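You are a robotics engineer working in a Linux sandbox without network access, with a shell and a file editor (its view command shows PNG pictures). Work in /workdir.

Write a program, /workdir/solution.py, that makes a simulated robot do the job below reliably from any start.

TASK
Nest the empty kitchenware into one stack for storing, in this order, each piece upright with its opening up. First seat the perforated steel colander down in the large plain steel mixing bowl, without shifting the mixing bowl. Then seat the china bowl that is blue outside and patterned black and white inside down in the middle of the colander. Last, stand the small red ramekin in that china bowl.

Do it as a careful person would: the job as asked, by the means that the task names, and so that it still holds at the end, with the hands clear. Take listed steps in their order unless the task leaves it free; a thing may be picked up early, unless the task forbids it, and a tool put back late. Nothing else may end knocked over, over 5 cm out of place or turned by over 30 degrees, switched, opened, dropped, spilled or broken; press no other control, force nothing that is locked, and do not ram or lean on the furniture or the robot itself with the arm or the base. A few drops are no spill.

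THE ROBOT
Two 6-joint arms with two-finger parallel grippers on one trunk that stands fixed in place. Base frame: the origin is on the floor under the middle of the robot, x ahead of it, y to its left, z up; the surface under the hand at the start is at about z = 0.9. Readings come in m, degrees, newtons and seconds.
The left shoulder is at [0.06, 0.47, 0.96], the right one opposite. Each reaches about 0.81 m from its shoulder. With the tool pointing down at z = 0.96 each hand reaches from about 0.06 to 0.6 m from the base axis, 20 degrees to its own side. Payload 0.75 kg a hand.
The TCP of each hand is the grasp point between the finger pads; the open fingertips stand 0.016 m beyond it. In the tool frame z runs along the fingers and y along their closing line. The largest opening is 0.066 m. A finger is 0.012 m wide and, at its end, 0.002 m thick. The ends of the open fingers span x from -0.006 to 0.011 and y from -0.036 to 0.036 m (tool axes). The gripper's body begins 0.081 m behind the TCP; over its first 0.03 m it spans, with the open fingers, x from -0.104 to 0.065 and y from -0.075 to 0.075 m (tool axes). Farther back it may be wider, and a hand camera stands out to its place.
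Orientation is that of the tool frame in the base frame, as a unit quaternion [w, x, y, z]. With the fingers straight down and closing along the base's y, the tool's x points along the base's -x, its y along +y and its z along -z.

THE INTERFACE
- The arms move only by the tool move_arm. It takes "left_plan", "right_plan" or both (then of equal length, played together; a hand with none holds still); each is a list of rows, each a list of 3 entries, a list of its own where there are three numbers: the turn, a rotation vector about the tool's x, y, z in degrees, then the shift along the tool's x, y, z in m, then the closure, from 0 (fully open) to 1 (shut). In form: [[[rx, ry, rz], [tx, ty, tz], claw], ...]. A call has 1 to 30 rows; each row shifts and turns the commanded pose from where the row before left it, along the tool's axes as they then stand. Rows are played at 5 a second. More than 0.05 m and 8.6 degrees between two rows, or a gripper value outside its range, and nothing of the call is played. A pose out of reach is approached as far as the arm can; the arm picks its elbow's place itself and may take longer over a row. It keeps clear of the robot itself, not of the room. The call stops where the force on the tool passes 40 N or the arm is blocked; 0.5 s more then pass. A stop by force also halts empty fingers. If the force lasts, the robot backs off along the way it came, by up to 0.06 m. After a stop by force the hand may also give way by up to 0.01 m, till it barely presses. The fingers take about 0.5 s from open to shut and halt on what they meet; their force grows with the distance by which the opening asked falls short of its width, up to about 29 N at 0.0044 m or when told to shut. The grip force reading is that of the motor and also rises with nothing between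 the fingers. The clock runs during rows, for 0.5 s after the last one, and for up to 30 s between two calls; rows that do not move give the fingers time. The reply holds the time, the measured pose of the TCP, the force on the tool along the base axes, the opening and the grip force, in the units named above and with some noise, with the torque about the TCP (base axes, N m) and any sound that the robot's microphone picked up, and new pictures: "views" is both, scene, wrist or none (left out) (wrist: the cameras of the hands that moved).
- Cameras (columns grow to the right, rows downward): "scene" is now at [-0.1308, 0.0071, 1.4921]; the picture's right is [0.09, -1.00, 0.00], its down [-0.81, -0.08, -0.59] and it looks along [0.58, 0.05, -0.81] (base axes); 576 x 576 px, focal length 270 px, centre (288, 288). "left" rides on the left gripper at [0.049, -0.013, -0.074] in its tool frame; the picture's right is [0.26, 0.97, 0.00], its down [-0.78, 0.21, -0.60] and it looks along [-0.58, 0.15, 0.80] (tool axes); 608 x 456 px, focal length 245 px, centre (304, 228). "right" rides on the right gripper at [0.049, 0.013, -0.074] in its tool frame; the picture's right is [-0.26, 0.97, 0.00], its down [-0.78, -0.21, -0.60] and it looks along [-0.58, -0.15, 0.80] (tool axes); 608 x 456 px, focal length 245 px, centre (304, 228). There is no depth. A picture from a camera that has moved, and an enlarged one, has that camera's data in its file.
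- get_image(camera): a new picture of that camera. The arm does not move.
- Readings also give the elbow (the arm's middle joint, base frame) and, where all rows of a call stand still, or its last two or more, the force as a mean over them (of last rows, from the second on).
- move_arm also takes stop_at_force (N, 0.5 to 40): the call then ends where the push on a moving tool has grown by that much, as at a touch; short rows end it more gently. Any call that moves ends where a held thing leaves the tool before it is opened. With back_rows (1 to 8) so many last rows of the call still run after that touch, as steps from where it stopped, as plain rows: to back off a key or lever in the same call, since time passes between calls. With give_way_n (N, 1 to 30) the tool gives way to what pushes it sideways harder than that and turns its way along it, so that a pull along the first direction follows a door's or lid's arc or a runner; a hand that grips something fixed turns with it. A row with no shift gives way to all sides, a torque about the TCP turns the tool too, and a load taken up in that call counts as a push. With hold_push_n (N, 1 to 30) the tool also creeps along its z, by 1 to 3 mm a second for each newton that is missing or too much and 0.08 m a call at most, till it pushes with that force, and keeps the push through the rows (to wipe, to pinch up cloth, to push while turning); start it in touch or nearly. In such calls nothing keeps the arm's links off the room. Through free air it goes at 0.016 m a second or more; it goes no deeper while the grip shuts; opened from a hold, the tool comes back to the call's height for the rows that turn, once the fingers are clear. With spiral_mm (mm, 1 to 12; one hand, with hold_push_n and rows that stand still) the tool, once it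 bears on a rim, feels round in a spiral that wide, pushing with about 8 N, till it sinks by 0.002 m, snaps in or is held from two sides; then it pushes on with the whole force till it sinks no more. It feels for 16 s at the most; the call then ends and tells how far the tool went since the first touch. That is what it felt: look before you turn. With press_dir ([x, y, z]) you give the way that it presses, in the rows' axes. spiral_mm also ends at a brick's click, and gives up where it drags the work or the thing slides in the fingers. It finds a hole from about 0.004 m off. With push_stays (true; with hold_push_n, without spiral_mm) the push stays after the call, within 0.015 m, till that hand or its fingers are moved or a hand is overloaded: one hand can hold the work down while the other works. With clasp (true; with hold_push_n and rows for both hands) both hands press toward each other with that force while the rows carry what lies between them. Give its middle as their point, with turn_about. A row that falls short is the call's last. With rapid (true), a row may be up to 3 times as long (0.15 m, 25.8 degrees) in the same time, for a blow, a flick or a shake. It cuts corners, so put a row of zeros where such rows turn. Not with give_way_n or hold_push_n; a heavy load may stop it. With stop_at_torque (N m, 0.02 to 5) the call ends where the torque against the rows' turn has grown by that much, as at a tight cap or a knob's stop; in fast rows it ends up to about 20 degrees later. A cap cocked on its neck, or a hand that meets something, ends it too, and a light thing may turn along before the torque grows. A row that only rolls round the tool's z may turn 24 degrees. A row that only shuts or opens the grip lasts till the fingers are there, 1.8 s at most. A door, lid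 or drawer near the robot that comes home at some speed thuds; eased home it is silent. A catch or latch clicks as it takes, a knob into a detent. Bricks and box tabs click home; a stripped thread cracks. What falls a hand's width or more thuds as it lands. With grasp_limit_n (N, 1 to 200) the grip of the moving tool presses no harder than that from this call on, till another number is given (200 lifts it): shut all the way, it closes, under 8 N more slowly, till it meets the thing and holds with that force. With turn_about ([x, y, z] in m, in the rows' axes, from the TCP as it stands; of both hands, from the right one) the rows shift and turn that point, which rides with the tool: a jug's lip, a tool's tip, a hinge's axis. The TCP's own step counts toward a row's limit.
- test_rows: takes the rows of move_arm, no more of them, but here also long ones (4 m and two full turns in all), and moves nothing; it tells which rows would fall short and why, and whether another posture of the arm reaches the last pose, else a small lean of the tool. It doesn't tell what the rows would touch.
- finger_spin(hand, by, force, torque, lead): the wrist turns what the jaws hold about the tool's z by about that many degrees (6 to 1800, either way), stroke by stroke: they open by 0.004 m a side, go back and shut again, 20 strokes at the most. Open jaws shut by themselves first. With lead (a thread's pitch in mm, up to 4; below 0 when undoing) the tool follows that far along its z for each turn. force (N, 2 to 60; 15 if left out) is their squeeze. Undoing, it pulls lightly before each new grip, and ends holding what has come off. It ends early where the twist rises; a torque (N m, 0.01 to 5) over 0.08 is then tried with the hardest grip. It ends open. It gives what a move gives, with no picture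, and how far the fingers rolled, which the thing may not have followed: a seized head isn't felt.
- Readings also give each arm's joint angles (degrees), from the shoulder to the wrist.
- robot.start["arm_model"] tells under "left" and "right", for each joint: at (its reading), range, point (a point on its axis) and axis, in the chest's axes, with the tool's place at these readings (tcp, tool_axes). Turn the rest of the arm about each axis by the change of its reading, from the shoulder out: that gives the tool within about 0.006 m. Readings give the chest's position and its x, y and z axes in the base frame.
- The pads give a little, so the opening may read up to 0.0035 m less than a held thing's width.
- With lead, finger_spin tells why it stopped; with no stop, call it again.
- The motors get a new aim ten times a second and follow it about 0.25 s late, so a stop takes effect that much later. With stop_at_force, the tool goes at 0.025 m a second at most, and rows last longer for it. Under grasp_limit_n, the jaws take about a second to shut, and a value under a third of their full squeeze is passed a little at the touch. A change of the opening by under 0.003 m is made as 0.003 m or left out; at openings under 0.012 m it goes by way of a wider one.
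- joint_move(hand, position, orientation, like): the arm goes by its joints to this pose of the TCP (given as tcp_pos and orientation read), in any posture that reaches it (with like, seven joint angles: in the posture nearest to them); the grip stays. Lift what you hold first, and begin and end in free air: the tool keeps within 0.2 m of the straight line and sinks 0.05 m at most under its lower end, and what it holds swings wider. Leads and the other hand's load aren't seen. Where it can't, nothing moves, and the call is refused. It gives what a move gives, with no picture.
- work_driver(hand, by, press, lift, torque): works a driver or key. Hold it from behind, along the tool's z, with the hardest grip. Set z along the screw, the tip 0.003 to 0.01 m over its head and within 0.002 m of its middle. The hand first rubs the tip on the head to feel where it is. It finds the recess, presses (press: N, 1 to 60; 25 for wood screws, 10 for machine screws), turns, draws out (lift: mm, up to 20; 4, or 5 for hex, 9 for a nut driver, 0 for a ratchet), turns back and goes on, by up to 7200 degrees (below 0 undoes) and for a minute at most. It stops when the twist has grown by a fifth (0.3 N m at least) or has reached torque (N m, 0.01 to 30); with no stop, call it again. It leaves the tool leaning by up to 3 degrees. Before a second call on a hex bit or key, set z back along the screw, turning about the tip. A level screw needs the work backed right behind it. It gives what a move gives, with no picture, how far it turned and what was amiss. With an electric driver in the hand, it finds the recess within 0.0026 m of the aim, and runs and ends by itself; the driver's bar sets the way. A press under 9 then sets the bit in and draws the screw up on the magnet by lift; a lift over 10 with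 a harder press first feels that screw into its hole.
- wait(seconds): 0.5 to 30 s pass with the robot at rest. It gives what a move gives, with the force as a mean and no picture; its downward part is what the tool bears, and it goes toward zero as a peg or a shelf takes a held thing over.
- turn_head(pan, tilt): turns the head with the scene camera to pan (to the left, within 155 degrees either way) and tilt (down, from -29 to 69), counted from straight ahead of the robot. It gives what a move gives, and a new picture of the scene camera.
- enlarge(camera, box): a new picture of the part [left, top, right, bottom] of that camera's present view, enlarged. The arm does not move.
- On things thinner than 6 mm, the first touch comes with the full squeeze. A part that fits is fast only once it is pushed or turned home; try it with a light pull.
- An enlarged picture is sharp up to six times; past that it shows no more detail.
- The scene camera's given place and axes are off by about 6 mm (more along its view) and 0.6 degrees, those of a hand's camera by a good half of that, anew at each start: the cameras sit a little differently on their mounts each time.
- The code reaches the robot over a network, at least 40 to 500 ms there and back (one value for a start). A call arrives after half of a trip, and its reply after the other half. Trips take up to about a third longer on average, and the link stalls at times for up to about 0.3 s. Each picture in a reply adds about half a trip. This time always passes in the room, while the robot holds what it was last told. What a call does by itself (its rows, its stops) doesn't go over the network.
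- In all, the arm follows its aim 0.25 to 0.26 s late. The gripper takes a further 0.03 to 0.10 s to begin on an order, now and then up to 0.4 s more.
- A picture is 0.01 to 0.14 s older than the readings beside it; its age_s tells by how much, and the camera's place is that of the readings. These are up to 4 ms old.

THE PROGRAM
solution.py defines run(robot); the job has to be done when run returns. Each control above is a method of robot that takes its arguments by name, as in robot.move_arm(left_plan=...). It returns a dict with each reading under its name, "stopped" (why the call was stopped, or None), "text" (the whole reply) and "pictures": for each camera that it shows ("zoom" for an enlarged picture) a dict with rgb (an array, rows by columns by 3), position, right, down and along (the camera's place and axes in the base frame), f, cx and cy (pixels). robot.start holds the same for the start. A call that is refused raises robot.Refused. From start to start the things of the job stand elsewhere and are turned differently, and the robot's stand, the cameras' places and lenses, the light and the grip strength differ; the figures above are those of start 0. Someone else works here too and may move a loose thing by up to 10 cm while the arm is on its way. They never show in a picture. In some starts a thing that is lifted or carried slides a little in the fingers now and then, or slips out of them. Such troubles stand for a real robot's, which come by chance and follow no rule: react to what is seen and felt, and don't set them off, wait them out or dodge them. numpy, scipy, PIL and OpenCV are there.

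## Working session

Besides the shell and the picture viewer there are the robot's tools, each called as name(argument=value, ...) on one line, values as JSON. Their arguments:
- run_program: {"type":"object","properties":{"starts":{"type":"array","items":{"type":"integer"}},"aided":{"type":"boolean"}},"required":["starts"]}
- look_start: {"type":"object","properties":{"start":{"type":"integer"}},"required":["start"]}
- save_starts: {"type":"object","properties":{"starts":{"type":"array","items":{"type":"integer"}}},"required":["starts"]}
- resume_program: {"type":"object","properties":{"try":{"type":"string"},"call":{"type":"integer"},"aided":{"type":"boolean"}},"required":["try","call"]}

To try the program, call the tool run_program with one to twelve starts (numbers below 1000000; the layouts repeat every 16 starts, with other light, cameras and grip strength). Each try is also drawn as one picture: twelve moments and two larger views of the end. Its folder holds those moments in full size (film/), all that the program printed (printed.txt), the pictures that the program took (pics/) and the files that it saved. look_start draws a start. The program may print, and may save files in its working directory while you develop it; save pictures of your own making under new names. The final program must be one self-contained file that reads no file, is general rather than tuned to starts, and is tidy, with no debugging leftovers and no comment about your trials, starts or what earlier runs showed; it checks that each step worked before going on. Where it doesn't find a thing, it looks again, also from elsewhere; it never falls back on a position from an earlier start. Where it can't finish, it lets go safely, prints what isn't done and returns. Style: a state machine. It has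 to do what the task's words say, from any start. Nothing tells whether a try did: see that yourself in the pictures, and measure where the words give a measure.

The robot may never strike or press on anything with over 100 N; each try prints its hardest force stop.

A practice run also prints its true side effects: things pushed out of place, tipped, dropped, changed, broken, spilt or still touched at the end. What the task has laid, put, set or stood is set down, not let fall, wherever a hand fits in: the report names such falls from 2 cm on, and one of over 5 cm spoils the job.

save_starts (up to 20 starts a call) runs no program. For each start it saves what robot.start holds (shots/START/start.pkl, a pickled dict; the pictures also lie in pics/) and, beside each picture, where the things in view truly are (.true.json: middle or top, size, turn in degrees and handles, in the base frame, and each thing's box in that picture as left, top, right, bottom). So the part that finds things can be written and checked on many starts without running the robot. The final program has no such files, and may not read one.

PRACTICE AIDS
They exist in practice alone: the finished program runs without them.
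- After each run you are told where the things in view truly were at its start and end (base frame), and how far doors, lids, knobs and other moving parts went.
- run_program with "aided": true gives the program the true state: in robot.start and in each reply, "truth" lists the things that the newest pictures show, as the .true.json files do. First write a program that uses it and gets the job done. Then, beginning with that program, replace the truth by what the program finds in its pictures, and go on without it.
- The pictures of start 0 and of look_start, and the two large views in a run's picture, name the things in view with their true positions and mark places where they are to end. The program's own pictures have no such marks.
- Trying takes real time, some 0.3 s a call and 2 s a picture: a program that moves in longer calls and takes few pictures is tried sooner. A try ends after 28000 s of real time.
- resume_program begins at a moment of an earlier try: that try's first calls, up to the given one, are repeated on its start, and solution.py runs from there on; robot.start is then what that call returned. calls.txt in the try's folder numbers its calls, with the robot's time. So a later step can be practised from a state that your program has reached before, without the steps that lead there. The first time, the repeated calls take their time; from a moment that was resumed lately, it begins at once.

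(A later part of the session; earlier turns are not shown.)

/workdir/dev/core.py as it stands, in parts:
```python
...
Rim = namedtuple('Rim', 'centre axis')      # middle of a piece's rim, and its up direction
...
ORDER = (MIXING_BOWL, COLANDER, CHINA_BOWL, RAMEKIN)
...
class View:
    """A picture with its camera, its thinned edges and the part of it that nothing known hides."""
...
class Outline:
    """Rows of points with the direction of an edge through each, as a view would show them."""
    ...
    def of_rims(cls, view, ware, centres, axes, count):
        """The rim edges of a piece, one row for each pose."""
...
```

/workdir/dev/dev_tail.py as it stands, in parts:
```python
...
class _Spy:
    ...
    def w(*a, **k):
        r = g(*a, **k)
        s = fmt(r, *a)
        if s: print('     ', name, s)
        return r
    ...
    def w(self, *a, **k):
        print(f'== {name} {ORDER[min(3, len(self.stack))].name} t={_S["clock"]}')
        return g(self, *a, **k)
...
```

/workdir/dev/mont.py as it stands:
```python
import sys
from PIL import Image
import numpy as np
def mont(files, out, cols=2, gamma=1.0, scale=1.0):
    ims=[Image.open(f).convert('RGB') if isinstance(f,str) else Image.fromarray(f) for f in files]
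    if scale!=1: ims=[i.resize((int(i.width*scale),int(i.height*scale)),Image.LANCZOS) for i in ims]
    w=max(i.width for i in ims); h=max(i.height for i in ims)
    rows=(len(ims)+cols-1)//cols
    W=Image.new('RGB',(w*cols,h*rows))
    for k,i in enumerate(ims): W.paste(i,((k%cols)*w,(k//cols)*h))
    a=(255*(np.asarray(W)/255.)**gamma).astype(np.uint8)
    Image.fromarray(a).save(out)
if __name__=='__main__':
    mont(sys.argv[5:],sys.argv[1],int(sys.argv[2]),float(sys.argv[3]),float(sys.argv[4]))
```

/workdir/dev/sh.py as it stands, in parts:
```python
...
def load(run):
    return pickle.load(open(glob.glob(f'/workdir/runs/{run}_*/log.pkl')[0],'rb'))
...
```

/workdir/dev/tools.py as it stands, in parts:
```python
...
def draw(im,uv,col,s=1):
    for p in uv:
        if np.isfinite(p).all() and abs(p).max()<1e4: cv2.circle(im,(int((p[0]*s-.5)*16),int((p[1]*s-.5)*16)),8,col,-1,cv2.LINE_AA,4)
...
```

```bash
cd /workdir/dev; cat > fv.py <<'EOF'
"""fv.py RUN_START cols scale n1 n2 ...: overlays of the fits made at these calls"""
from tools import *
import glob, core
from core import *
WN={w.name:w for w in ORDER}
def rundir(r):
    a,b=r.split('_'); return f'/workdir/runs/{int(a):03d}_start{b}'
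def getlog(r): return pickle.load(open(rundir(r)+'/log.pkl','rb'))
def picfile(r,log,n):
    # pictures are numbered by call
    d=log['log'][n]; cam=list(d['cams'])[0]
    k=sum(1 for x in log['log'][1:n+1] if x['call']!='test_rows')
    return f"{rundir(r)}/pics/{k:03d}_{cam}.png",cam
def view_of(r,log,f):
    fn,cam=picfile(r,log,f['n'])
    pic=dict(log['log'][f['n']]['cams'][cam]); pic['rgb']=np.asarray(Image.open(fn).convert('RGB'))
    v=View(pic); v.axes=f['axes']; v.eye=f['eye']
    v.free=np.unpackbits(f['free'])[:v.free.size].reshape(v.free.shape).astype(np.float32)
    return v
def over(v,w,rim,s=1,col=(0,255,0),im=None):
    if im is None:
        im=(255*(v.rgb/255)**.6).astype(np.uint8).copy()
        e=cv2.morphologyEx(v.free,cv2.MORPH_GRADIENT,np.ones((2,2)))>0; im[e]=(255,0,255)
        im=cv2.resize(im,None,fx=s,fy=s,interpolation=cv2.INTER_CUBIC)
    o=Outline.of_rims(v,w,rim.centre[None],rim.axis[None],120)
    draw(im,o.pixels[0][o.seen[0]]+.5,col,s); return im
if __name__=='__main__':
    ims=[]; s=float(sys.argv[2])
    for a in sys.argv[3:]:
        r,ns=a.split(':'); log=getlog(r)
        for n in ns.split(','):
            fs=[f for f in log['fits'] if f['n']==int(n)]
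            v=view_of(r,log,fs[0]); im=None
            for f,col in zip(fs,[(0,255,0),(255,255,0),(0,255,255),(255,0,0)]*3): im=over(v,WN[f['ware']],Rim(*f['rim']),s,col,im)
            ims.append(im)
    mont(ims,'/workdir/pics/a.png',int(sys.argv[1]))
EOF
ls ../runs/005_start0/pics | grep png | tr '\n' ' '; python3 fv.py 2 1.2 5_0:10,14,19,24
```

```text
000_left.png 000_right.png 000_scene.png 001_scene.png 002_zoom.png 003_scene.png 004_zoom.png 005_scene.png 006_zoom.png 007_scene.png 008_zoom.png 010_left.png 015_left.png 018_left.png 019_zoom.png 021_left.png 022_zoom.png 025_zoom.png 027_zoom.png 036_zoom.png 037_scene.png 038_zoom.png 040_right.png 045_right.png 048_right.png 049_zoom.png 051_right.png 052_zoom.png 055_zoom.png 057_zoom.png 066_zoom.png 067_scene.png 068_zoom.png 070_right.png 075_right.png 078_right.png 079_zoom.png 081_right.png 082_zoom.png 085_zoom.png 087_zoom.png 095_zoom.png 096_scene.png Traceback (most recent call last):
  File "/workdir/dev/fv.py", line 33, in <module>
    v=view_of(r,log,fs[0]); im=None
  File "/workdir/dev/fv.py", line 16, in view_of
    pic=dict(log['log'][f['n']]['cams'][cam]); pic['rgb']=np.asarray(Image.open(fn).convert('RGB'))
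                                                                     ~~~~~~~~~~^^^^
    fp = builtins.open(filename, "rb")
FileNotFoundError: [Errno 2] No such file or directory: '/workdir/runs/005_start0/pics/014_left.png'
```

View /workdir/pics/a.png

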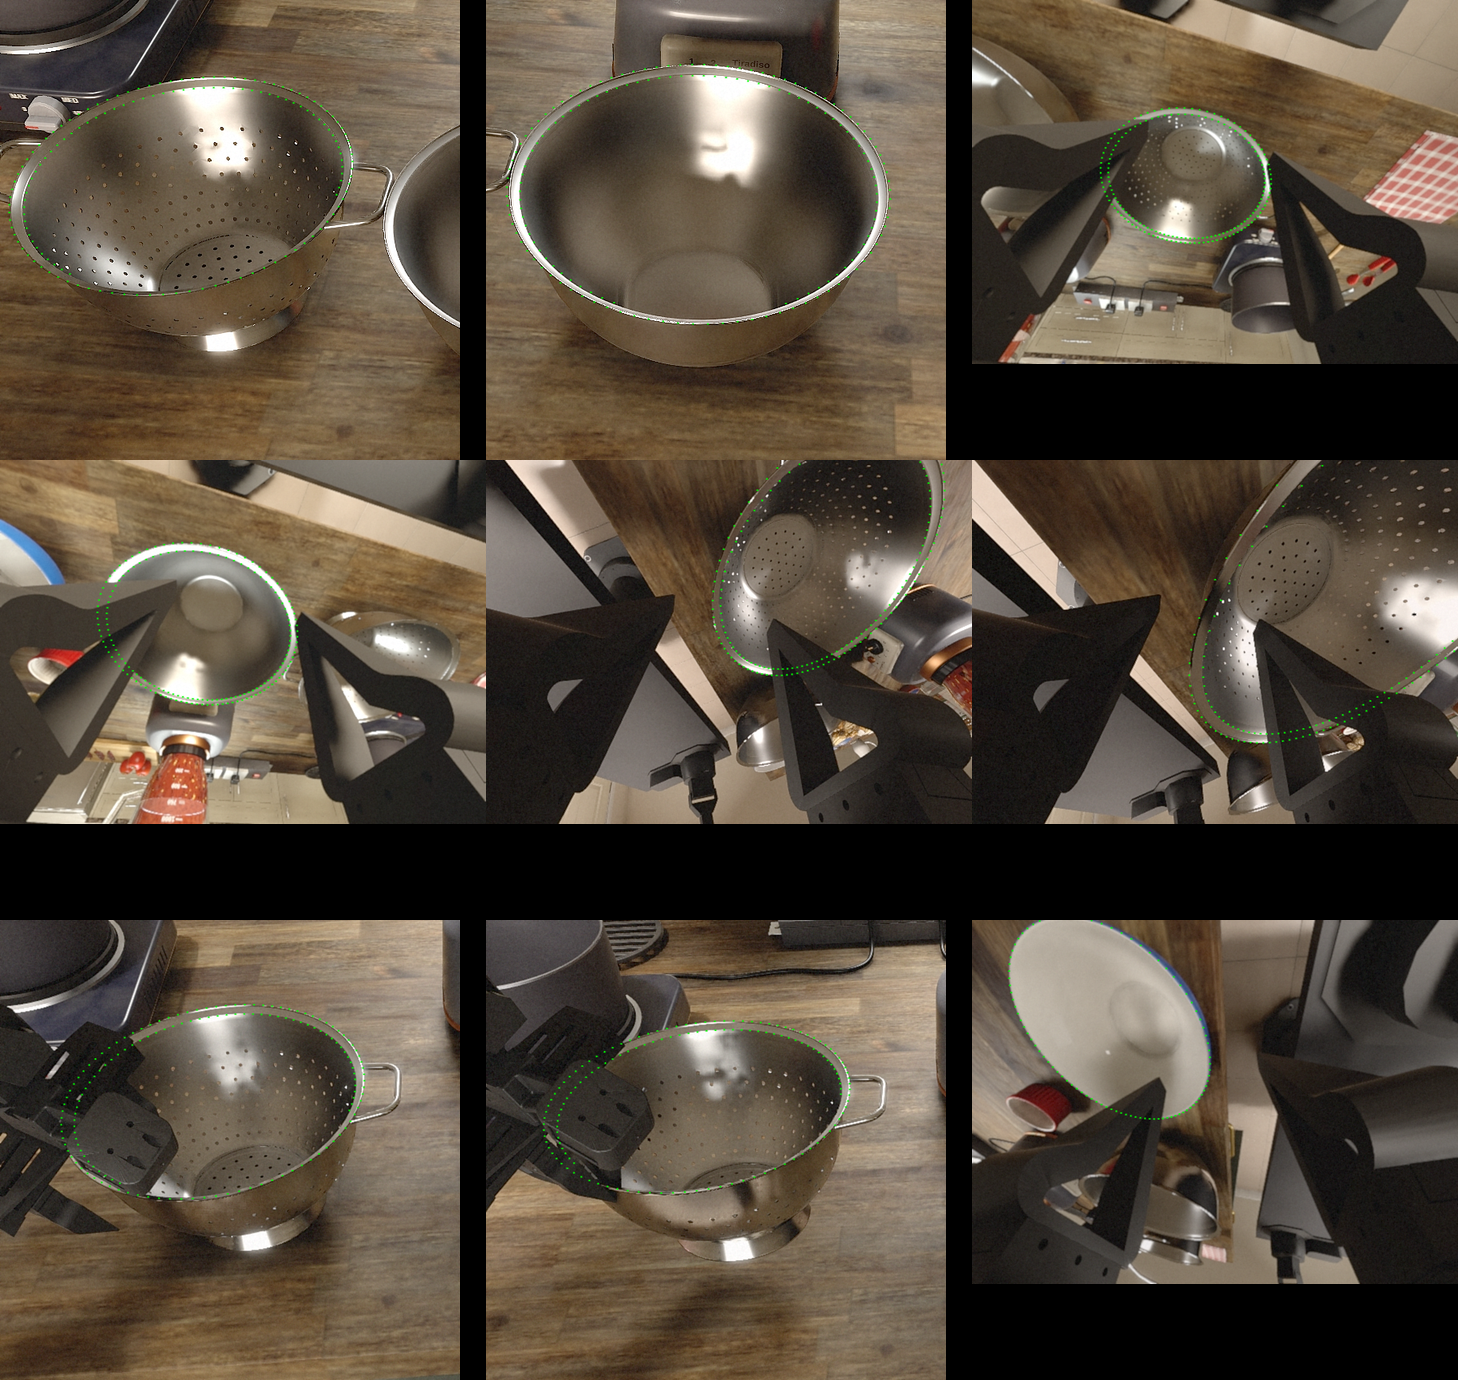

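```bash
cd /workdir/dev && cat mk.sh && wc -l p*.py dev_tail.py && cat p1_base.py p2_vision.py
```

```text
#!/bin/sh
cd /workdir/dev
cat p1_base.py p2_vision.py p3_arm.py p4_plan.py p5_job.py > core.py
if [ "$1" = final ]; then cp core.py ../solution.py; else cat core.py dev_tail.py > ../solution.py; fi
python3 -m py_compile ../solution.py
  165 p1_base.py
  189 p2_vision.py
  145 p3_arm.py
  112 p4_plan.py
  290 p5_job.py
   88 dev_tail.py
  989 total
"""Nest the colander, the china bowl and the ramekin in the steel mixing bowl.

Every piece is round, so it is found by fitting its rim to a picture, and it is
carried by a pinch on the side of its rim that faces the shoulder.
"""
from collections import namedtuple
from dataclasses import dataclass
from itertools import combinations, product

import cv2
import numpy as np
from scipy.spatial.transform import Rotation

UP = np.array([0.0, 0.0, 1.0])
COUNTER_Z = 0.9
WORK_AREA = ((0.17, 0.86), (-0.66, 0.62))       # x and y limits of the search
FULL_GAP = 0.066
TIP = 0.016                     # fingertips beyond the TCP

Rim = namedtuple('Rim', 'centre axis')      # middle of a piece's rim, and its up direction
Pose = namedtuple('Pose', 'p R')            # place, and axes as columns


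@dataclass(frozen=True)
class Ware:
    """A round vessel. Lengths in m, heights from its foot, angles in degrees."""
    name: str
    rings: tuple                # (radius, depth under the rim) of the edges that a camera sees
    wall: tuple                 # (radius, height) of the outside, from the foot to the rim
    hollow: tuple               # the same for the inside
    seat: float = 0.0           # height of its foot over the foot of the piece that takes it
    pinch_depth: float = 0.0    # of the fingertips under the rim
    pinch_lean: float = 0.0     # of the fingers from the piece's axis
    thickness: float = 0.0      # of the wall
    colour: str = ''            # of the outside, if it is not steel
    handle: tuple = ()          # (outward, sideways) along the wire of one of two handles

    @property
    def radius(self):
        return self.wall[-1][0]

    @property
    def height(self):
        return self.wall[-1][1]

    @property
    def extent(self):
        return max([self.radius] + [np.hypot(*corner) for corner in self.handle])

    def radius_at(self, height):
        radii, heights = np.transpose(self.wall)
        return np.interp(height, heights, radii)


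MIXING_BOWL = Ware(
    'mixing bowl', rings=((0.1298, 0.0), (0.1215, 0.004)),
    wall=((0.047, 0), (0.063, 0.01), (0.085, 0.03), (0.102, 0.055), (0.115, 0.085), (0.1225, 0.12), (0.13, 0.125)),
    hollow=((0.045, 0.002), (0.06, 0.007), (0.083, 0.03), (0.1, 0.055), (0.113, 0.085), (0.121, 0.121), (0.128, 0.125)))
COLANDER = Ware(
    'colander', rings=((0.1203, 0.0), (0.1122, 0.004)),
    wall=((0.06, 0), (0.056, 0.02), (0.082, 0.04), (0.096, 0.06), (0.107, 0.085), (0.113, 0.12), (0.12, 0.125)),
    hollow=((0.05, 0.025), (0.079, 0.04), (0.094, 0.06), (0.105, 0.085), (0.111, 0.121), (0.118, 0.125)),
    seat=0.007, pinch_depth=0.028, pinch_lean=14, thickness=0.002,
    handle=((0.12, -0.032), (0.142, -0.026), (0.147, -0.019), (0.147, 0.019), (0.142, 0.026), (0.12, 0.032)))
CHINA_BOWL = Ware(
    'china bowl', rings=((0.0925, 0.0),),
    wall=((0.04, 0), (0.045, 0.006), (0.064, 0.02), (0.079, 0.036), (0.089, 0.055), (0.094, 0.075)),
    hollow=((0.04, 0.008), (0.058, 0.02), (0.074, 0.036), (0.085, 0.055), (0.091, 0.075)),
    seat=0.025, pinch_depth=0.026, pinch_lean=16, thickness=0.004, colour='blue')
RAMEKIN = Ware(
    'ramekin', rings=((0.043, 0.0),),
    wall=((0.04, 0), (0.043, 0.005), (0.045, 0.046)),
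    hollow=((0.036, 0.005), (0.041, 0.046)),
    seat=0.008, pinch_depth=0.02, pinch_lean=4, thickness=0.005, colour='red')
ORDER = (MIXING_BOWL, COLANDER, CHINA_BOWL, RAMEKIN)


# ---------------------------------------------------------------- geometry

def unit(v):
    return v / np.maximum(np.linalg.norm(v, axis=-1, keepdims=True), 1e-12)


def dot(a, b):
    return np.sum(a * b, axis=-1)


def level_distance(a, b):
    return np.linalg.norm((a - b)[..., :2], axis=-1)


def turn(vector):
    return Rotation.from_rotvec(vector).as_matrix()


def turn_vector(matrix):
    return Rotation.from_matrix(matrix).as_rotvec()


def degrees_between(a, b):
    return np.degrees(np.arccos(np.clip(dot(a, b), -1, 1)))


def swing(a, b):
    """The least rotation that takes the direction a to b."""
    return turn(unit(np.cross(a, b)) * np.radians(degrees_between(a, b)))


def wrapped(angle):
    return (angle + np.pi) % (2 * np.pi) - np.pi


def bearing(vector):
    return np.arctan2(vector[1], vector[0])


def heading(angle):
    return np.array([np.cos(angle), np.sin(angle), 0.0])


def round_angles(count):
    return np.arange(count) * 2 * np.pi / count


def plane_axes(axis):
    """Two directions across an axis; the base's x and y for an upright one."""
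    first = unit(np.cross([0.0, 1.0, 1e-6], axis))
    return first, np.cross(axis, first)


def spokes(axis, angles):
    """Directions across one axis or many, at these angles round it."""
    first, second = plane_axes(axis)
    return np.cos(angles)[:, None] * first[..., None, :] + np.sin(angles)[:, None] * second[..., None, :]


def placed(pose, points):
    return pose.p + points @ pose.R.T


def chained(outer, inner):
    return Pose(placed(outer, inner.p), outer.R @ inner.R)


def inverse(pose):
    return Pose(-pose.R.T @ pose.p, pose.R.T)


def rim_of(frame):
    return Rim(frame.p, frame.R[:, 2])


def rim_frame(rim, outward):
    """The frame at the middle of a rim, with z along its axis and x toward the pinch."""
    x = unit(outward - rim.axis * (outward @ rim.axis))
    return Pose(rim.centre, np.column_stack([x, np.cross(rim.axis, x), rim.axis]))


def tipped_frame(centre, side, tip):
    """A rim frame whose pinched side lies at this bearing and is raised by tip degrees."""
    return Pose(centre, turn(side * UP) @ turn([0, -np.radians(tip), 0]))


def foot_of(ware, rim):
    return rim.centre - ware.height * rim.axis


# ---------------------------------------------------------------- pictures

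def sample(image, pixels):
    """Values of an image at any array of pixel places; zero outside it."""
    flat = np.clip(np.nan_to_num(pixels), -9, 9999).astype(np.float32).reshape(-1, 2)
    count = len(flat)
    flat = np.pad(flat, ((0, -count % 512), (0, 0))).reshape(-1, 512, 2)
    values = cv2.remap(image, flat, None, cv2.INTER_LINEAR).reshape((-1,) + image.shape[2:])
    return values[:count].reshape(pixels.shape[:-1] + image.shape[2:])


class View:
    """A picture with its camera, its thinned edges and the part of it that nothing known hides."""

    def __init__(self, picture, askew=np.eye(3)):
        self.rgb = np.asarray(picture['rgb'], np.float32)
        self.eye = np.array(picture['position'], float)
        self.axes = askew @ np.array([picture[key] for key in ('right', 'down', 'along')], float)
        self.focal = float(picture['f'])
        self.middle = np.array([picture['cx'], picture['cy']], float) - 0.5
        self.free = np.ones(self.rgb.shape[:2], np.float32)
        self.fields = {}

    def depth(self, points):
        return np.maximum((points - self.eye) @ self.axes[2], 1e-3)

    def pixel(self, points):
        return (points - self.eye) @ self.axes[:2].T * (self.focal / self.depth(points))[..., None] + self.middle

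    def at_height(self, point, z):
        """Where the line of sight through a point meets a height."""
        return self.eye + (point - self.eye) * (z - self.eye[2]) / (point[2] - self.eye[2])

    def hide(self, points, margin):
        """Leave out what lies behind the convex body with these corners, and so many pixels round it."""
        points = points[self.depth(points) > 0.004]
        if len(points) > 2:
            hull = cv2.convexHull(np.clip(self.pixel(points), -9999, 9999).astype(np.int32))
            cv2.fillConvexPoly(self.free, hull, 0)
            cv2.polylines(self.free, [hull], True, 0, max(1, int(2 * margin)))
            self.fields = {}

    def edges(self, blur):
        """Thin edges, as their strength times the cosine and sine of twice their normal's angle."""
        if not self.fields:
            image = cv2.GaussianBlur(np.log(self.rgb + 14), (0, 0), 1.0)
            gx = cv2.Sobel(image, cv2.CV_32F, 1, 0, scale=1 / 8)
            gy = cv2.Sobel(image, cv2.CV_32F, 0, 1, scale=1 / 8)
            field = cv2.GaussianBlur(np.dstack([dot(gx, gx) - dot(gy, gy), 2 * dot(gx, gy)]), (0, 0), 0.8)
            power = np.linalg.norm(field, axis=-1)
            angle = np.arctan2(field[..., 1], field[..., 0]) / 2
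            step = np.dstack([np.cos(angle), np.sin(angle)])
            grid = np.dstack(np.meshgrid(np.arange(power.shape[1]), np.arange(power.shape[0])))
            crest = (power >= sample(power, grid + step)) & (power > sample(power, grid - step))
            floor = max(0.045 ** 2, 6 * np.median(power))
            self.fields[0] = (field * (crest * self.free / (power + floor))[..., None]).astype(np.float32)
        if blur not in self.fields:
            self.fields[blur] = cv2.GaussianBlur(self.fields[0], (0, 0), blur) * float(blur * np.sqrt(2 * np.pi))
        return self.fields[blur]

    def share_of(self, colour, points):
        """For each row of points, the share of those in free view that have this colour."""
        pixels = self.pixel(points)
        red, green, blue = np.moveaxis(sample(self.rgb, pixels) + 3, -1, 0)
        if colour == 'blue':
            hit = (blue > 1.5 * red) & (blue > 1.15 * green)
        elif colour == 'red':
            hit = (red > 2.3 * green) & (red > 2.0 * blue)
        else:
            hit = (blue > 0.6 * red) & (blue < 1.3 * red) & (green > 25)
        seen = sample(self.free, pixels) > 0.5
        return (hit & seen).sum(-1) / np.maximum(seen.sum(-1), 0.3 * seen.shape[-1])


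class Outline:
    """Rows of points with the direction of an edge through each, as a view would show them."""

    def __init__(self, view, points, tangents):
        self.view, self.points = view, points
        self.normals = unit(np.cross(tangents, points - view.eye))
        across = self.normals @ view.axes[:2].T
        self.metres = np.linalg.norm(across, axis=-1) * view.depth(points) / view.focal
        self.across = unit(across)
        self.pixels = view.pixel(points)
        self.seen = sample(view.free, self.pixels) > 0.5

    @classmethod
    def of_rims(cls, view, ware, centres, axes, count):
        """The rim edges of a piece, one row for each pose."""
        radial = spokes(axes, round_angles(count))
        axes, centres = axes[:, None], centres[:, None]
        points = np.concatenate([centres + r * radial - depth * axes for r, depth in ware.rings], 1)
        radial = np.tile(radial, (1, len(ware.rings), 1))
        outline = cls(view, points, np.cross(axes, radial))
        flange_shows = dot(0.45 * radial - 0.89 * axes, unit(points - view.eye)) > 0.4
        outline.seen[:, count:] &= flange_shows[:, count:]
        return outline

    def response(self, blur, offsets):
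        """How much edge of the right direction lies so many pixels beside each point."""
        field = sample(self.view.edges(blur), self.pixels[:, :, None] + offsets[:, None] * self.across[:, :, None])
        x, y = self.across[..., :1], self.across[..., 1:]
        return np.clip(field[..., 0] * (x * x - y * y) + field[..., 1] * 2 * x * y, 0, None) * self.seen[..., None]

    def support(self, blur):
        """For each row, the share of it in view that lies on edges."""
        hits = np.minimum(self.response(blur, np.zeros(1))[..., 0], 0.8) / 0.8
        return hits.sum(1) / np.maximum(self.seen.sum(1), 0.3 * self.seen.shape[1])


Fit = namedtuple('Fit', 'rim support')


def fit_rim(view, ware, guess, shift, tilt, starts=150):
    """The pose that lays a piece's rim best on the edges of a view.

    shift (m) and tilt (degrees) tell how far off the guess may be.
    """
    spread = np.array([shift] * 3 + [np.radians(tilt)] * 2)
    first, second = plane_axes(guess.axis)
    state = np.random.default_rng(0).normal(size=(starts, 5)) * spread
    state[0] = 0
    offsets = np.arange(-3.0, 4.0)

    def poses():
        return guess.centre + state[:, :3], unit(guess.axis + state[:, 3:4] * first + state[:, 4:] * second)

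    for blur, rounds, count, keep in ((6, 3, 48, 0.7), (3, 4, 48, 0.4), (1.6, 5, 96, 0.3), (1.0, 5, 180, 0)):
        for _ in range(rounds):
            centres, axes = poses()
            outline = Outline.of_rims(view, ware, centres, axes, count)
            pull = outline.response(blur, offsets * blur) ** 2 * np.exp(-offsets ** 2 / 6)
            total = pull.sum(-1) + 1e-9
            miss = pull @ offsets / total * blur * outline.metres
            weight = np.minimum(total, 1) / (blur * outline.metres + 1e-6) ** 2 * 24 / count
            lever = outline.points - centres[:, None]
            rise = dot(outline.normals, axes[:, None])
            slopes = np.dstack([outline.normals, -rise * (lever @ first), -rise * (lever @ second)])
            weighted = (slopes * weight[..., None]).transpose(0, 2, 1)
            state = state + np.linalg.solve(weighted @ slopes + np.diag(spread ** -2),
                                            weighted @ miss[..., None] - (state / spread ** 2)[..., None])[..., 0]
        support = Outline.of_rims(view, ware, *poses(), count).support(max(blur * 0.7, 1.2))
        order = np.argsort(0.004 * np.sum((state / spread) ** 2, 1) - support)[:max(1, int(keep * len(state)))]
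        state = state[order]
    centres, axes = poses()
    return Fit(Rim(centres[0], axes[0]), support[order[0]])


def colour_match(view, ware, centres, axis=UP):
    """How well places in a view show a piece's coloured wall (facing the camera) and its white inside."""
    toward = unit(np.cross(axis, np.cross(view.eye - centres, axis)))[:, None]
    angles = np.linspace(-1.1, 1.1, 9)[:, None]
    near = np.cos(angles) * toward + np.sin(angles) * np.cross(axis, toward)
    outside = [centres[:, None] + ware.radius_at(ware.height - depth) * near - depth * axis for depth in (0.012, 0.022)]
    inside = [centres[:, None] - part * ware.radius * near for part in (0.6, 0.8)]
    return view.share_of(ware.colour, np.concatenate(outside, 1)) * view.share_of('white', np.concatenate(inside, 1))


def likely_places(view, ware, z, area, count):
    """The places in an area where a view is most like an upright piece with its rim at the height z."""
    step = 0.005
    xs, ys = (np.arange(low, high, step) for low, high in area)
    centres = np.stack(np.meshgrid(xs, ys, [z], indexing='ij'), -1).reshape(-1, 3)
    blur = float(np.clip(np.round(0.003 * view.focal / np.median(view.depth(centres)), 1), 1.2, 6))
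    score = np.concatenate([Outline.of_rims(view, ware, part, UP[None], 40).support(blur)
                            for part in np.array_split(centres, 1 + len(centres) // 4000)])
    if ware.colour:
        score = score * (0.3 + colour_match(view, ware, centres))
    places = []
    for _ in range(count):
        places.append(centres[score.argmax()])
        score[level_distance(centres, places[-1]) < 0.6 * ware.radius] = -1
    return places


def find_handles(view, ware, rim):
    """The bearing of a piece's pair of handles, and how well they show there."""
    corners = np.array(ware.handle)
    along = np.concatenate([np.linspace(a, b, 6, endpoint=False) for a, b in zip(corners, corners[1:])])
    wire = np.concatenate([along[2:], -along[2:]])
    runs = np.tile(unit(np.gradient(along, axis=0))[2:], (2, 1))
    angles = np.radians(np.arange(0.0, 180.0, 1.5))
    outward, sideways = spokes(rim.axis, angles)[:, None], spokes(rim.axis, angles + np.pi / 2)[:, None]
    outline = Outline(view, rim.centre - 0.005 * rim.axis + wire[:, :1] * outward + wire[:, 1:] * sideways,
                      runs[:, :1] * outward + runs[:, 1:] * sideways)
    score = outline.support(3.0)
    return angles[score.argmax()], score.max() - np.median(score)
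```

```bash
cd /workdir/dev && cat p3_arm.py p4_plan.py
```

```text
# ---------------------------------------------------------------- the arms

def box(xs, ys, zs):
    return np.array(list(product(xs, ys, zs)), float)


def finger(side, gap):
    """Corners of one wedge-shaped finger in the tool frame."""
    corners = np.concatenate([box((-0.004, 0.009), (0, 0.002), (TIP,)),
                              box((-0.028, 0.028), (0.005, 0.026), (-0.052,)),
                              box((-0.02, 0.02), (0.007, 0.026), (-0.08,))])
    return (corners + [0, gap / 2, 0]) * [1, side, 1]


GRIPPER_BODY = (box((-0.021, 0.021), (-0.077, 0.077), (-0.079, -0.107)),        # rail
                box((0.02, 0.064), (-0.025, 0.025), (-0.074, -0.1)),            # hand camera
                box((-0.124, -0.04), (-0.025, 0.025), (-0.096, -0.145)),        # bracket opposite it
                box((-0.04, 0.04), (-0.035, 0.035), (-0.107, -0.22)))           # wrist


def hand_points(gap):
    """Points all over the gripper, in the tool frame."""
    parts = (finger(1, gap), finger(-1, gap)) + GRIPPER_BODY
    points = np.concatenate([np.linspace(a, b, 9) for part in parts for a, b in combinations(part, 2)])
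    return np.unique(points.round(4), axis=0)


class Halted(Exception):
    """A move ended early."""


class Arm:
    """One arm: what it reaches, what it last read, and moves through poses of the TCP."""

    def __init__(self, robot, hand):
        self.robot, self.hand = robot, hand
        self.sign = 1 if hand == 'left' else -1
        model = robot.start['arm_model'][hand]
        shoulder, elbow, wrist = (np.array(model['point'][joint]) for joint in (1, 3, 5))
        self.shoulder = robot.start['chest position'] + shoulder @ np.array(robot.start['chest axes'])
        self.span = np.linalg.norm(elbow - shoulder) + np.linalg.norm(wrist - elbow) - 0.011
        self.hand_length = np.linalg.norm(model['tcp'] - wrist)
        self.rest = Pose(self.shoulder + [0.24, 0, 0.2], np.diag([-1.0, 1.0, -1.0]))
        self.read(robot.start)
        self.aim = self.pose            # the commanded pose
        self.opening = FULL_GAP         # the commanded gap
        self.lead = np.zeros(3)         # by how much the command is put beyond a goal, as the arm is soft

    def read(self, reply):
        w, x, y, z = reply[self.hand + '_orientation']
        self.pose = Pose(np.array(reply[self.hand + '_tcp_pos']), Rotation.from_quat([x, y, z, w]).as_matrix())
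        self.elbow = np.array(reply[self.hand + '_elbow'])
        self.gap = reply[self.hand + '_finger_gap']

    def wrist(self, pose):
        return pose.p - self.hand_length * pose.R[:, 2]

    def overreach(self, pose):
        """By how much a pose is too far away; below zero if it is within reach."""
        return np.linalg.norm(self.wrist(pose) - self.shoulder) - self.span

    def crowds_shoulder(self, pose):
        rail = placed(pose, GRIPPER_BODY[0])
        return level_distance(rail, self.shoulder).min() < 0.11 and rail[:, 2].min() < self.shoulder[2] + 0.15

    def drawn_in(self, pose):
        """The pose, brought toward the shoulder at its height until it is within reach."""
        inward = heading(bearing(self.shoulder - pose.p))
        for _ in range(60):
            if self.overreach(pose) <= 0:
                break
            pose = Pose(pose.p + 0.004 * inward, pose.R)
        return pose

    def hide_in(self, view):
        """Leave this arm out of a view of the scene camera."""
        joints = np.concatenate([joint + box(*[(-0.035, 0.035)] * 3) for joint in (self.wrist(self.pose), self.elbow)])
        parts = [placed(self.pose, part) for part in (finger(1, self.gap), finger(-1, self.gap)) + GRIPPER_BODY]
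        for part in parts + [joints]:
            if view.depth(part).min() > 0.05:
                view.hide(part, 0.005 * view.focal / view.depth(self.pose.p))

    def look(self):
        """A view of the hand camera, without the fingers."""
        view = View(self.robot.get_image(camera=self.hand)['pictures'][self.hand])
        for side in (1, -1):
            view.hide(placed(self.pose, finger(side, self.gap)), 4)
        return view

    def row(self, goal):
        step = chained(inverse(self.aim), goal)
        self.aim = goal
        return [np.degrees(turn_vector(step.R)).tolist(), step.p.tolist(), 1 - self.opening / FULL_GAP]

    def move(self, goals, step=0.03, opening=None, pause=0):
        """Go through poses at up to step m a row, easing in and out, then stand for pause rows."""
        path = [self.aim] + [Pose(goal.p + self.lead, goal.R) for goal in goals]
        turns = [turn_vector(a.R.T @ b.R) for a, b in zip(path, path[1:])]
        marks = np.cumsum([0] + [max(np.linalg.norm(b.p - a.p) / step,
                                     np.degrees(np.linalg.norm(spin)) / min(7.0, 300 * step), 1e-6)
                                 for a, b, spin in zip(path, path[1:], turns)])
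        speeds = np.ones(int(np.ceil(marks[-1])) + 1)
        speeds[[0, -1]] = 0.5
        if opening is not None:
            self.opening = opening
        rows = []
        for mark in np.cumsum(speeds) / speeds.sum() * marks[-1] if goals else ():
            leg = min(np.searchsorted(marks, mark), len(goals)) - 1
            part = (mark - marks[leg]) / (marks[leg + 1] - marks[leg])
            a, b = path[leg], path[leg + 1]
            rows.append(self.row(Pose(a.p + part * (b.p - a.p), a.R @ turn(part * turns[leg]))))
        rows += [self.row(self.aim) for _ in range(pause)]
        for first in range(0, len(rows), 30):
            reply = self.robot.move_arm(**{self.hand + '_plan': rows[first:first + 30]})
            self.read(reply)
            if reply['stopped']:
                self.aim, self.lead = self.pose, np.zeros(3)
                raise Halted(reply['stopped'])

    def travel(self, goals, step=0.03, opening=None):
        """A long move, after which the arm's lag is learnt anew."""
        self.lead = np.zeros(3)
        self.move(goals, step, opening, pause=1)

    def learn_lag(self):
        self.lead = np.clip(self.aim.p - self.pose.p, -0.015, 0.015)

    def arrive(self, goals, step, within=0.002):
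        """Go through poses and make up once for what the soft joints leave of the last one."""
        self.move(goals, step, pause=1)
        miss = goals[-1].p - self.pose.p
        if np.linalg.norm(miss) > within:
            self.lead = self.lead + np.clip(miss, -0.005, 0.005)
            self.move(goals[-1:], step, pause=1)

    def park(self):
        if np.linalg.norm(self.aim.p - self.rest.p) > 0.01:
            self.travel([self.rest], 0.04)


def backed(pose, distance):
    """The pose drawn back along the fingers."""
    return Pose(pose.p - distance * pose.R[:, 2], pose.R)


# ---------------------------------------------------------------- planning

APPROACH_GAP = 0.046
RELEASE_GAP = 0.014
HOVER = 0.045                   # fingertips over the rim for the look before a pinch

Standing = namedtuple('Standing', 'ware rim')
Pinch = namedtuple('Pinch', 'arm outward grip cost')      # grip: the tool's pose in the rim frame
Seating = namedtuple('Seating', 'frame side tip cost')


def ware_points(ware):
    """Points all over the outside of a piece, in its rim frame."""
    heights = np.unique(np.r_[np.arange(0, ware.height, 0.005), np.array(ware.wall)[:, 1]])
    rings = ware.radius_at(heights)[:, None, None] * spokes(UP, round_angles(24))
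    return (rings + (heights - ware.height)[:, None, None] * UP).reshape(-1, 3)


def headroom(points, things, margin):
    """How far points could sink before one comes within margin (sideways) of these pieces or the counter."""
    room = points[:, 2].min() - COUNTER_Z
    for ware, rim in things:
        height = (points - rim.centre) @ rim.axis + ware.height
        distance = np.linalg.norm(np.cross(points - rim.centre, rim.axis), axis=-1)
        over = distance < ware.extent + margin
        if over.any():
            room = min(room, np.min(height[over] - np.interp(distance[over] + margin, *np.transpose(ware.hollow))))
    return room


def nominal_grip(arm, ware, lean_in=0.0, lean_along=0.0):
    """The tool in the rim frame when it pinches the wall, leaning so many more degrees inward and along the rim."""
    half = ware.pinch_depth / 2
    on_wall = np.array([ware.radius_at(ware.height - half) - ware.thickness / 2, 0, -half])
    upright = np.column_stack([[0, arm.sign, 0], [arm.sign, 0, 0], -UP])
    axes = turn([0, np.radians(ware.pinch_lean + lean_in), 0]) @ turn([np.radians(lean_along), 0, 0]) @ upright
    return Pose(on_wall + (half - TIP) * axes[:, 2], axes)


def plan_pinch(arm, ware, rim, handles, others):
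    """The most natural pinch on a piece that this arm reaches clear of the handles and the other pieces."""
    home = bearing(arm.shoulder - rim.centre)
    points = hand_points(APPROACH_GAP)
    choices = sorted(product(range(-75, 76, 5), range(0, 61, 3)), key=lambda c: abs(c[0]) + 2 * c[1])
    for off, lean in choices:
        side = home + np.radians(off)
        if handles is not None and abs(wrapped(2 * (side - handles))) / 2 < np.radians(36):
            continue
        grip = nominal_grip(arm, ware, lean * np.cos(side - home), lean * np.sin(side - home))
        pose = chained(rim_frame(rim, heading(side)), grip)
        way_in = [pose, backed(pose, 0.035), backed(pose, 0.07)]
        if max(map(arm.overreach, way_in)) > -0.004 or arm.crowds_shoulder(pose):
            continue
        if min(headroom(placed(step, points), others, 0.006) for step in way_in) > 0.005:
            return Pinch(arm, heading(side), grip, abs(off) + 2 * lean)
    return None


def plan_seating(arm, ware, grip, reach_grip, stack):
    """The lowest, most central pose for a held piece at which the fingers can still open inside the stack.

    grip is the true pose of the tool in the rim frame, reach_grip the one by the arm's readings.
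    """
    taker = stack[-1]
    seat = foot_of(*taker) + ware.seat * taker.rim.axis
    body, hand = ware_points(ware), placed(grip, hand_points(RELEASE_GAP))
    lean = -grip.R[:2, 2]
    side = bearing(arm.shoulder - seat) - np.clip(np.arctan2(lean[1], abs(lean[0]) + 0.2), -1.0, 1.0)
    best = None
    for tip, off in product(range(-30, 11), np.arange(-0.008, 0.0081, 0.002)):
        frame = tipped_frame(seat + off * heading(side), side, tip)
        frame = Pose(frame.p + ware.height * frame.R[:, 2], frame.R)
        touch = -headroom(placed(frame, body), stack, 0.001)
        rise = max(touch, 0.004 - headroom(placed(frame, hand), stack, 0.002))
        frame = Pose(frame.p + rise * UP, frame.R)
        cost = (rise + (rise - touch) + 0.7 * abs(off) + 0.0002 * abs(tip)
                + 20 * max(0, arm.overreach(chained(frame, reach_grip))))
        if best is None or cost < best.cost:
            best = Seating(frame, side, tip, cost)
    return best


def carried_frame(arm, grip, centre, side, tip):
    """A rim frame at this place, with its far side raised as much more as the arm needs to reach it."""
    frame = tipped_frame(centre, side, tip)
    across = heading(bearing(arm.shoulder - centre) + np.pi / 2)
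    for _ in range(45):
        if arm.overreach(chained(frame, grip)) <= 0:
            break
        frame = Pose(centre, turn(np.radians(1.0) * across) @ frame.R)
    return frame


def carry_height(ware, stack):
    """The height for the rim of a carried piece, at which its foot passes over the stack even when tipped."""
    return max(rim.centre[2] for _, rim in stack) + ware.height + 0.03


def swing_over(arm, grip, start, centre, side):
    """Poses that carry a piece from the rim frame start to a place, on an arc round the shoulder."""
    a, b = start.p - arm.shoulder, centre - arm.shoulder
    first_side = bearing(start.R[:, 0])
    poses = []
    for part in np.linspace(0, 1, 9)[1:]:
        angle = bearing(a) + part * wrapped(bearing(b) - bearing(a))
        distance = np.hypot(*a[:2]) + part * (np.hypot(*b[:2]) - np.hypot(*a[:2]))
        place = arm.shoulder + distance * heading(angle) + (a[2] + part * (b[2] - a[2])) * UP
        frame = carried_frame(arm, grip, place, first_side + part * wrapped(side - first_side), 0.0)
        poses.append(chained(frame, grip))
    return poses
```

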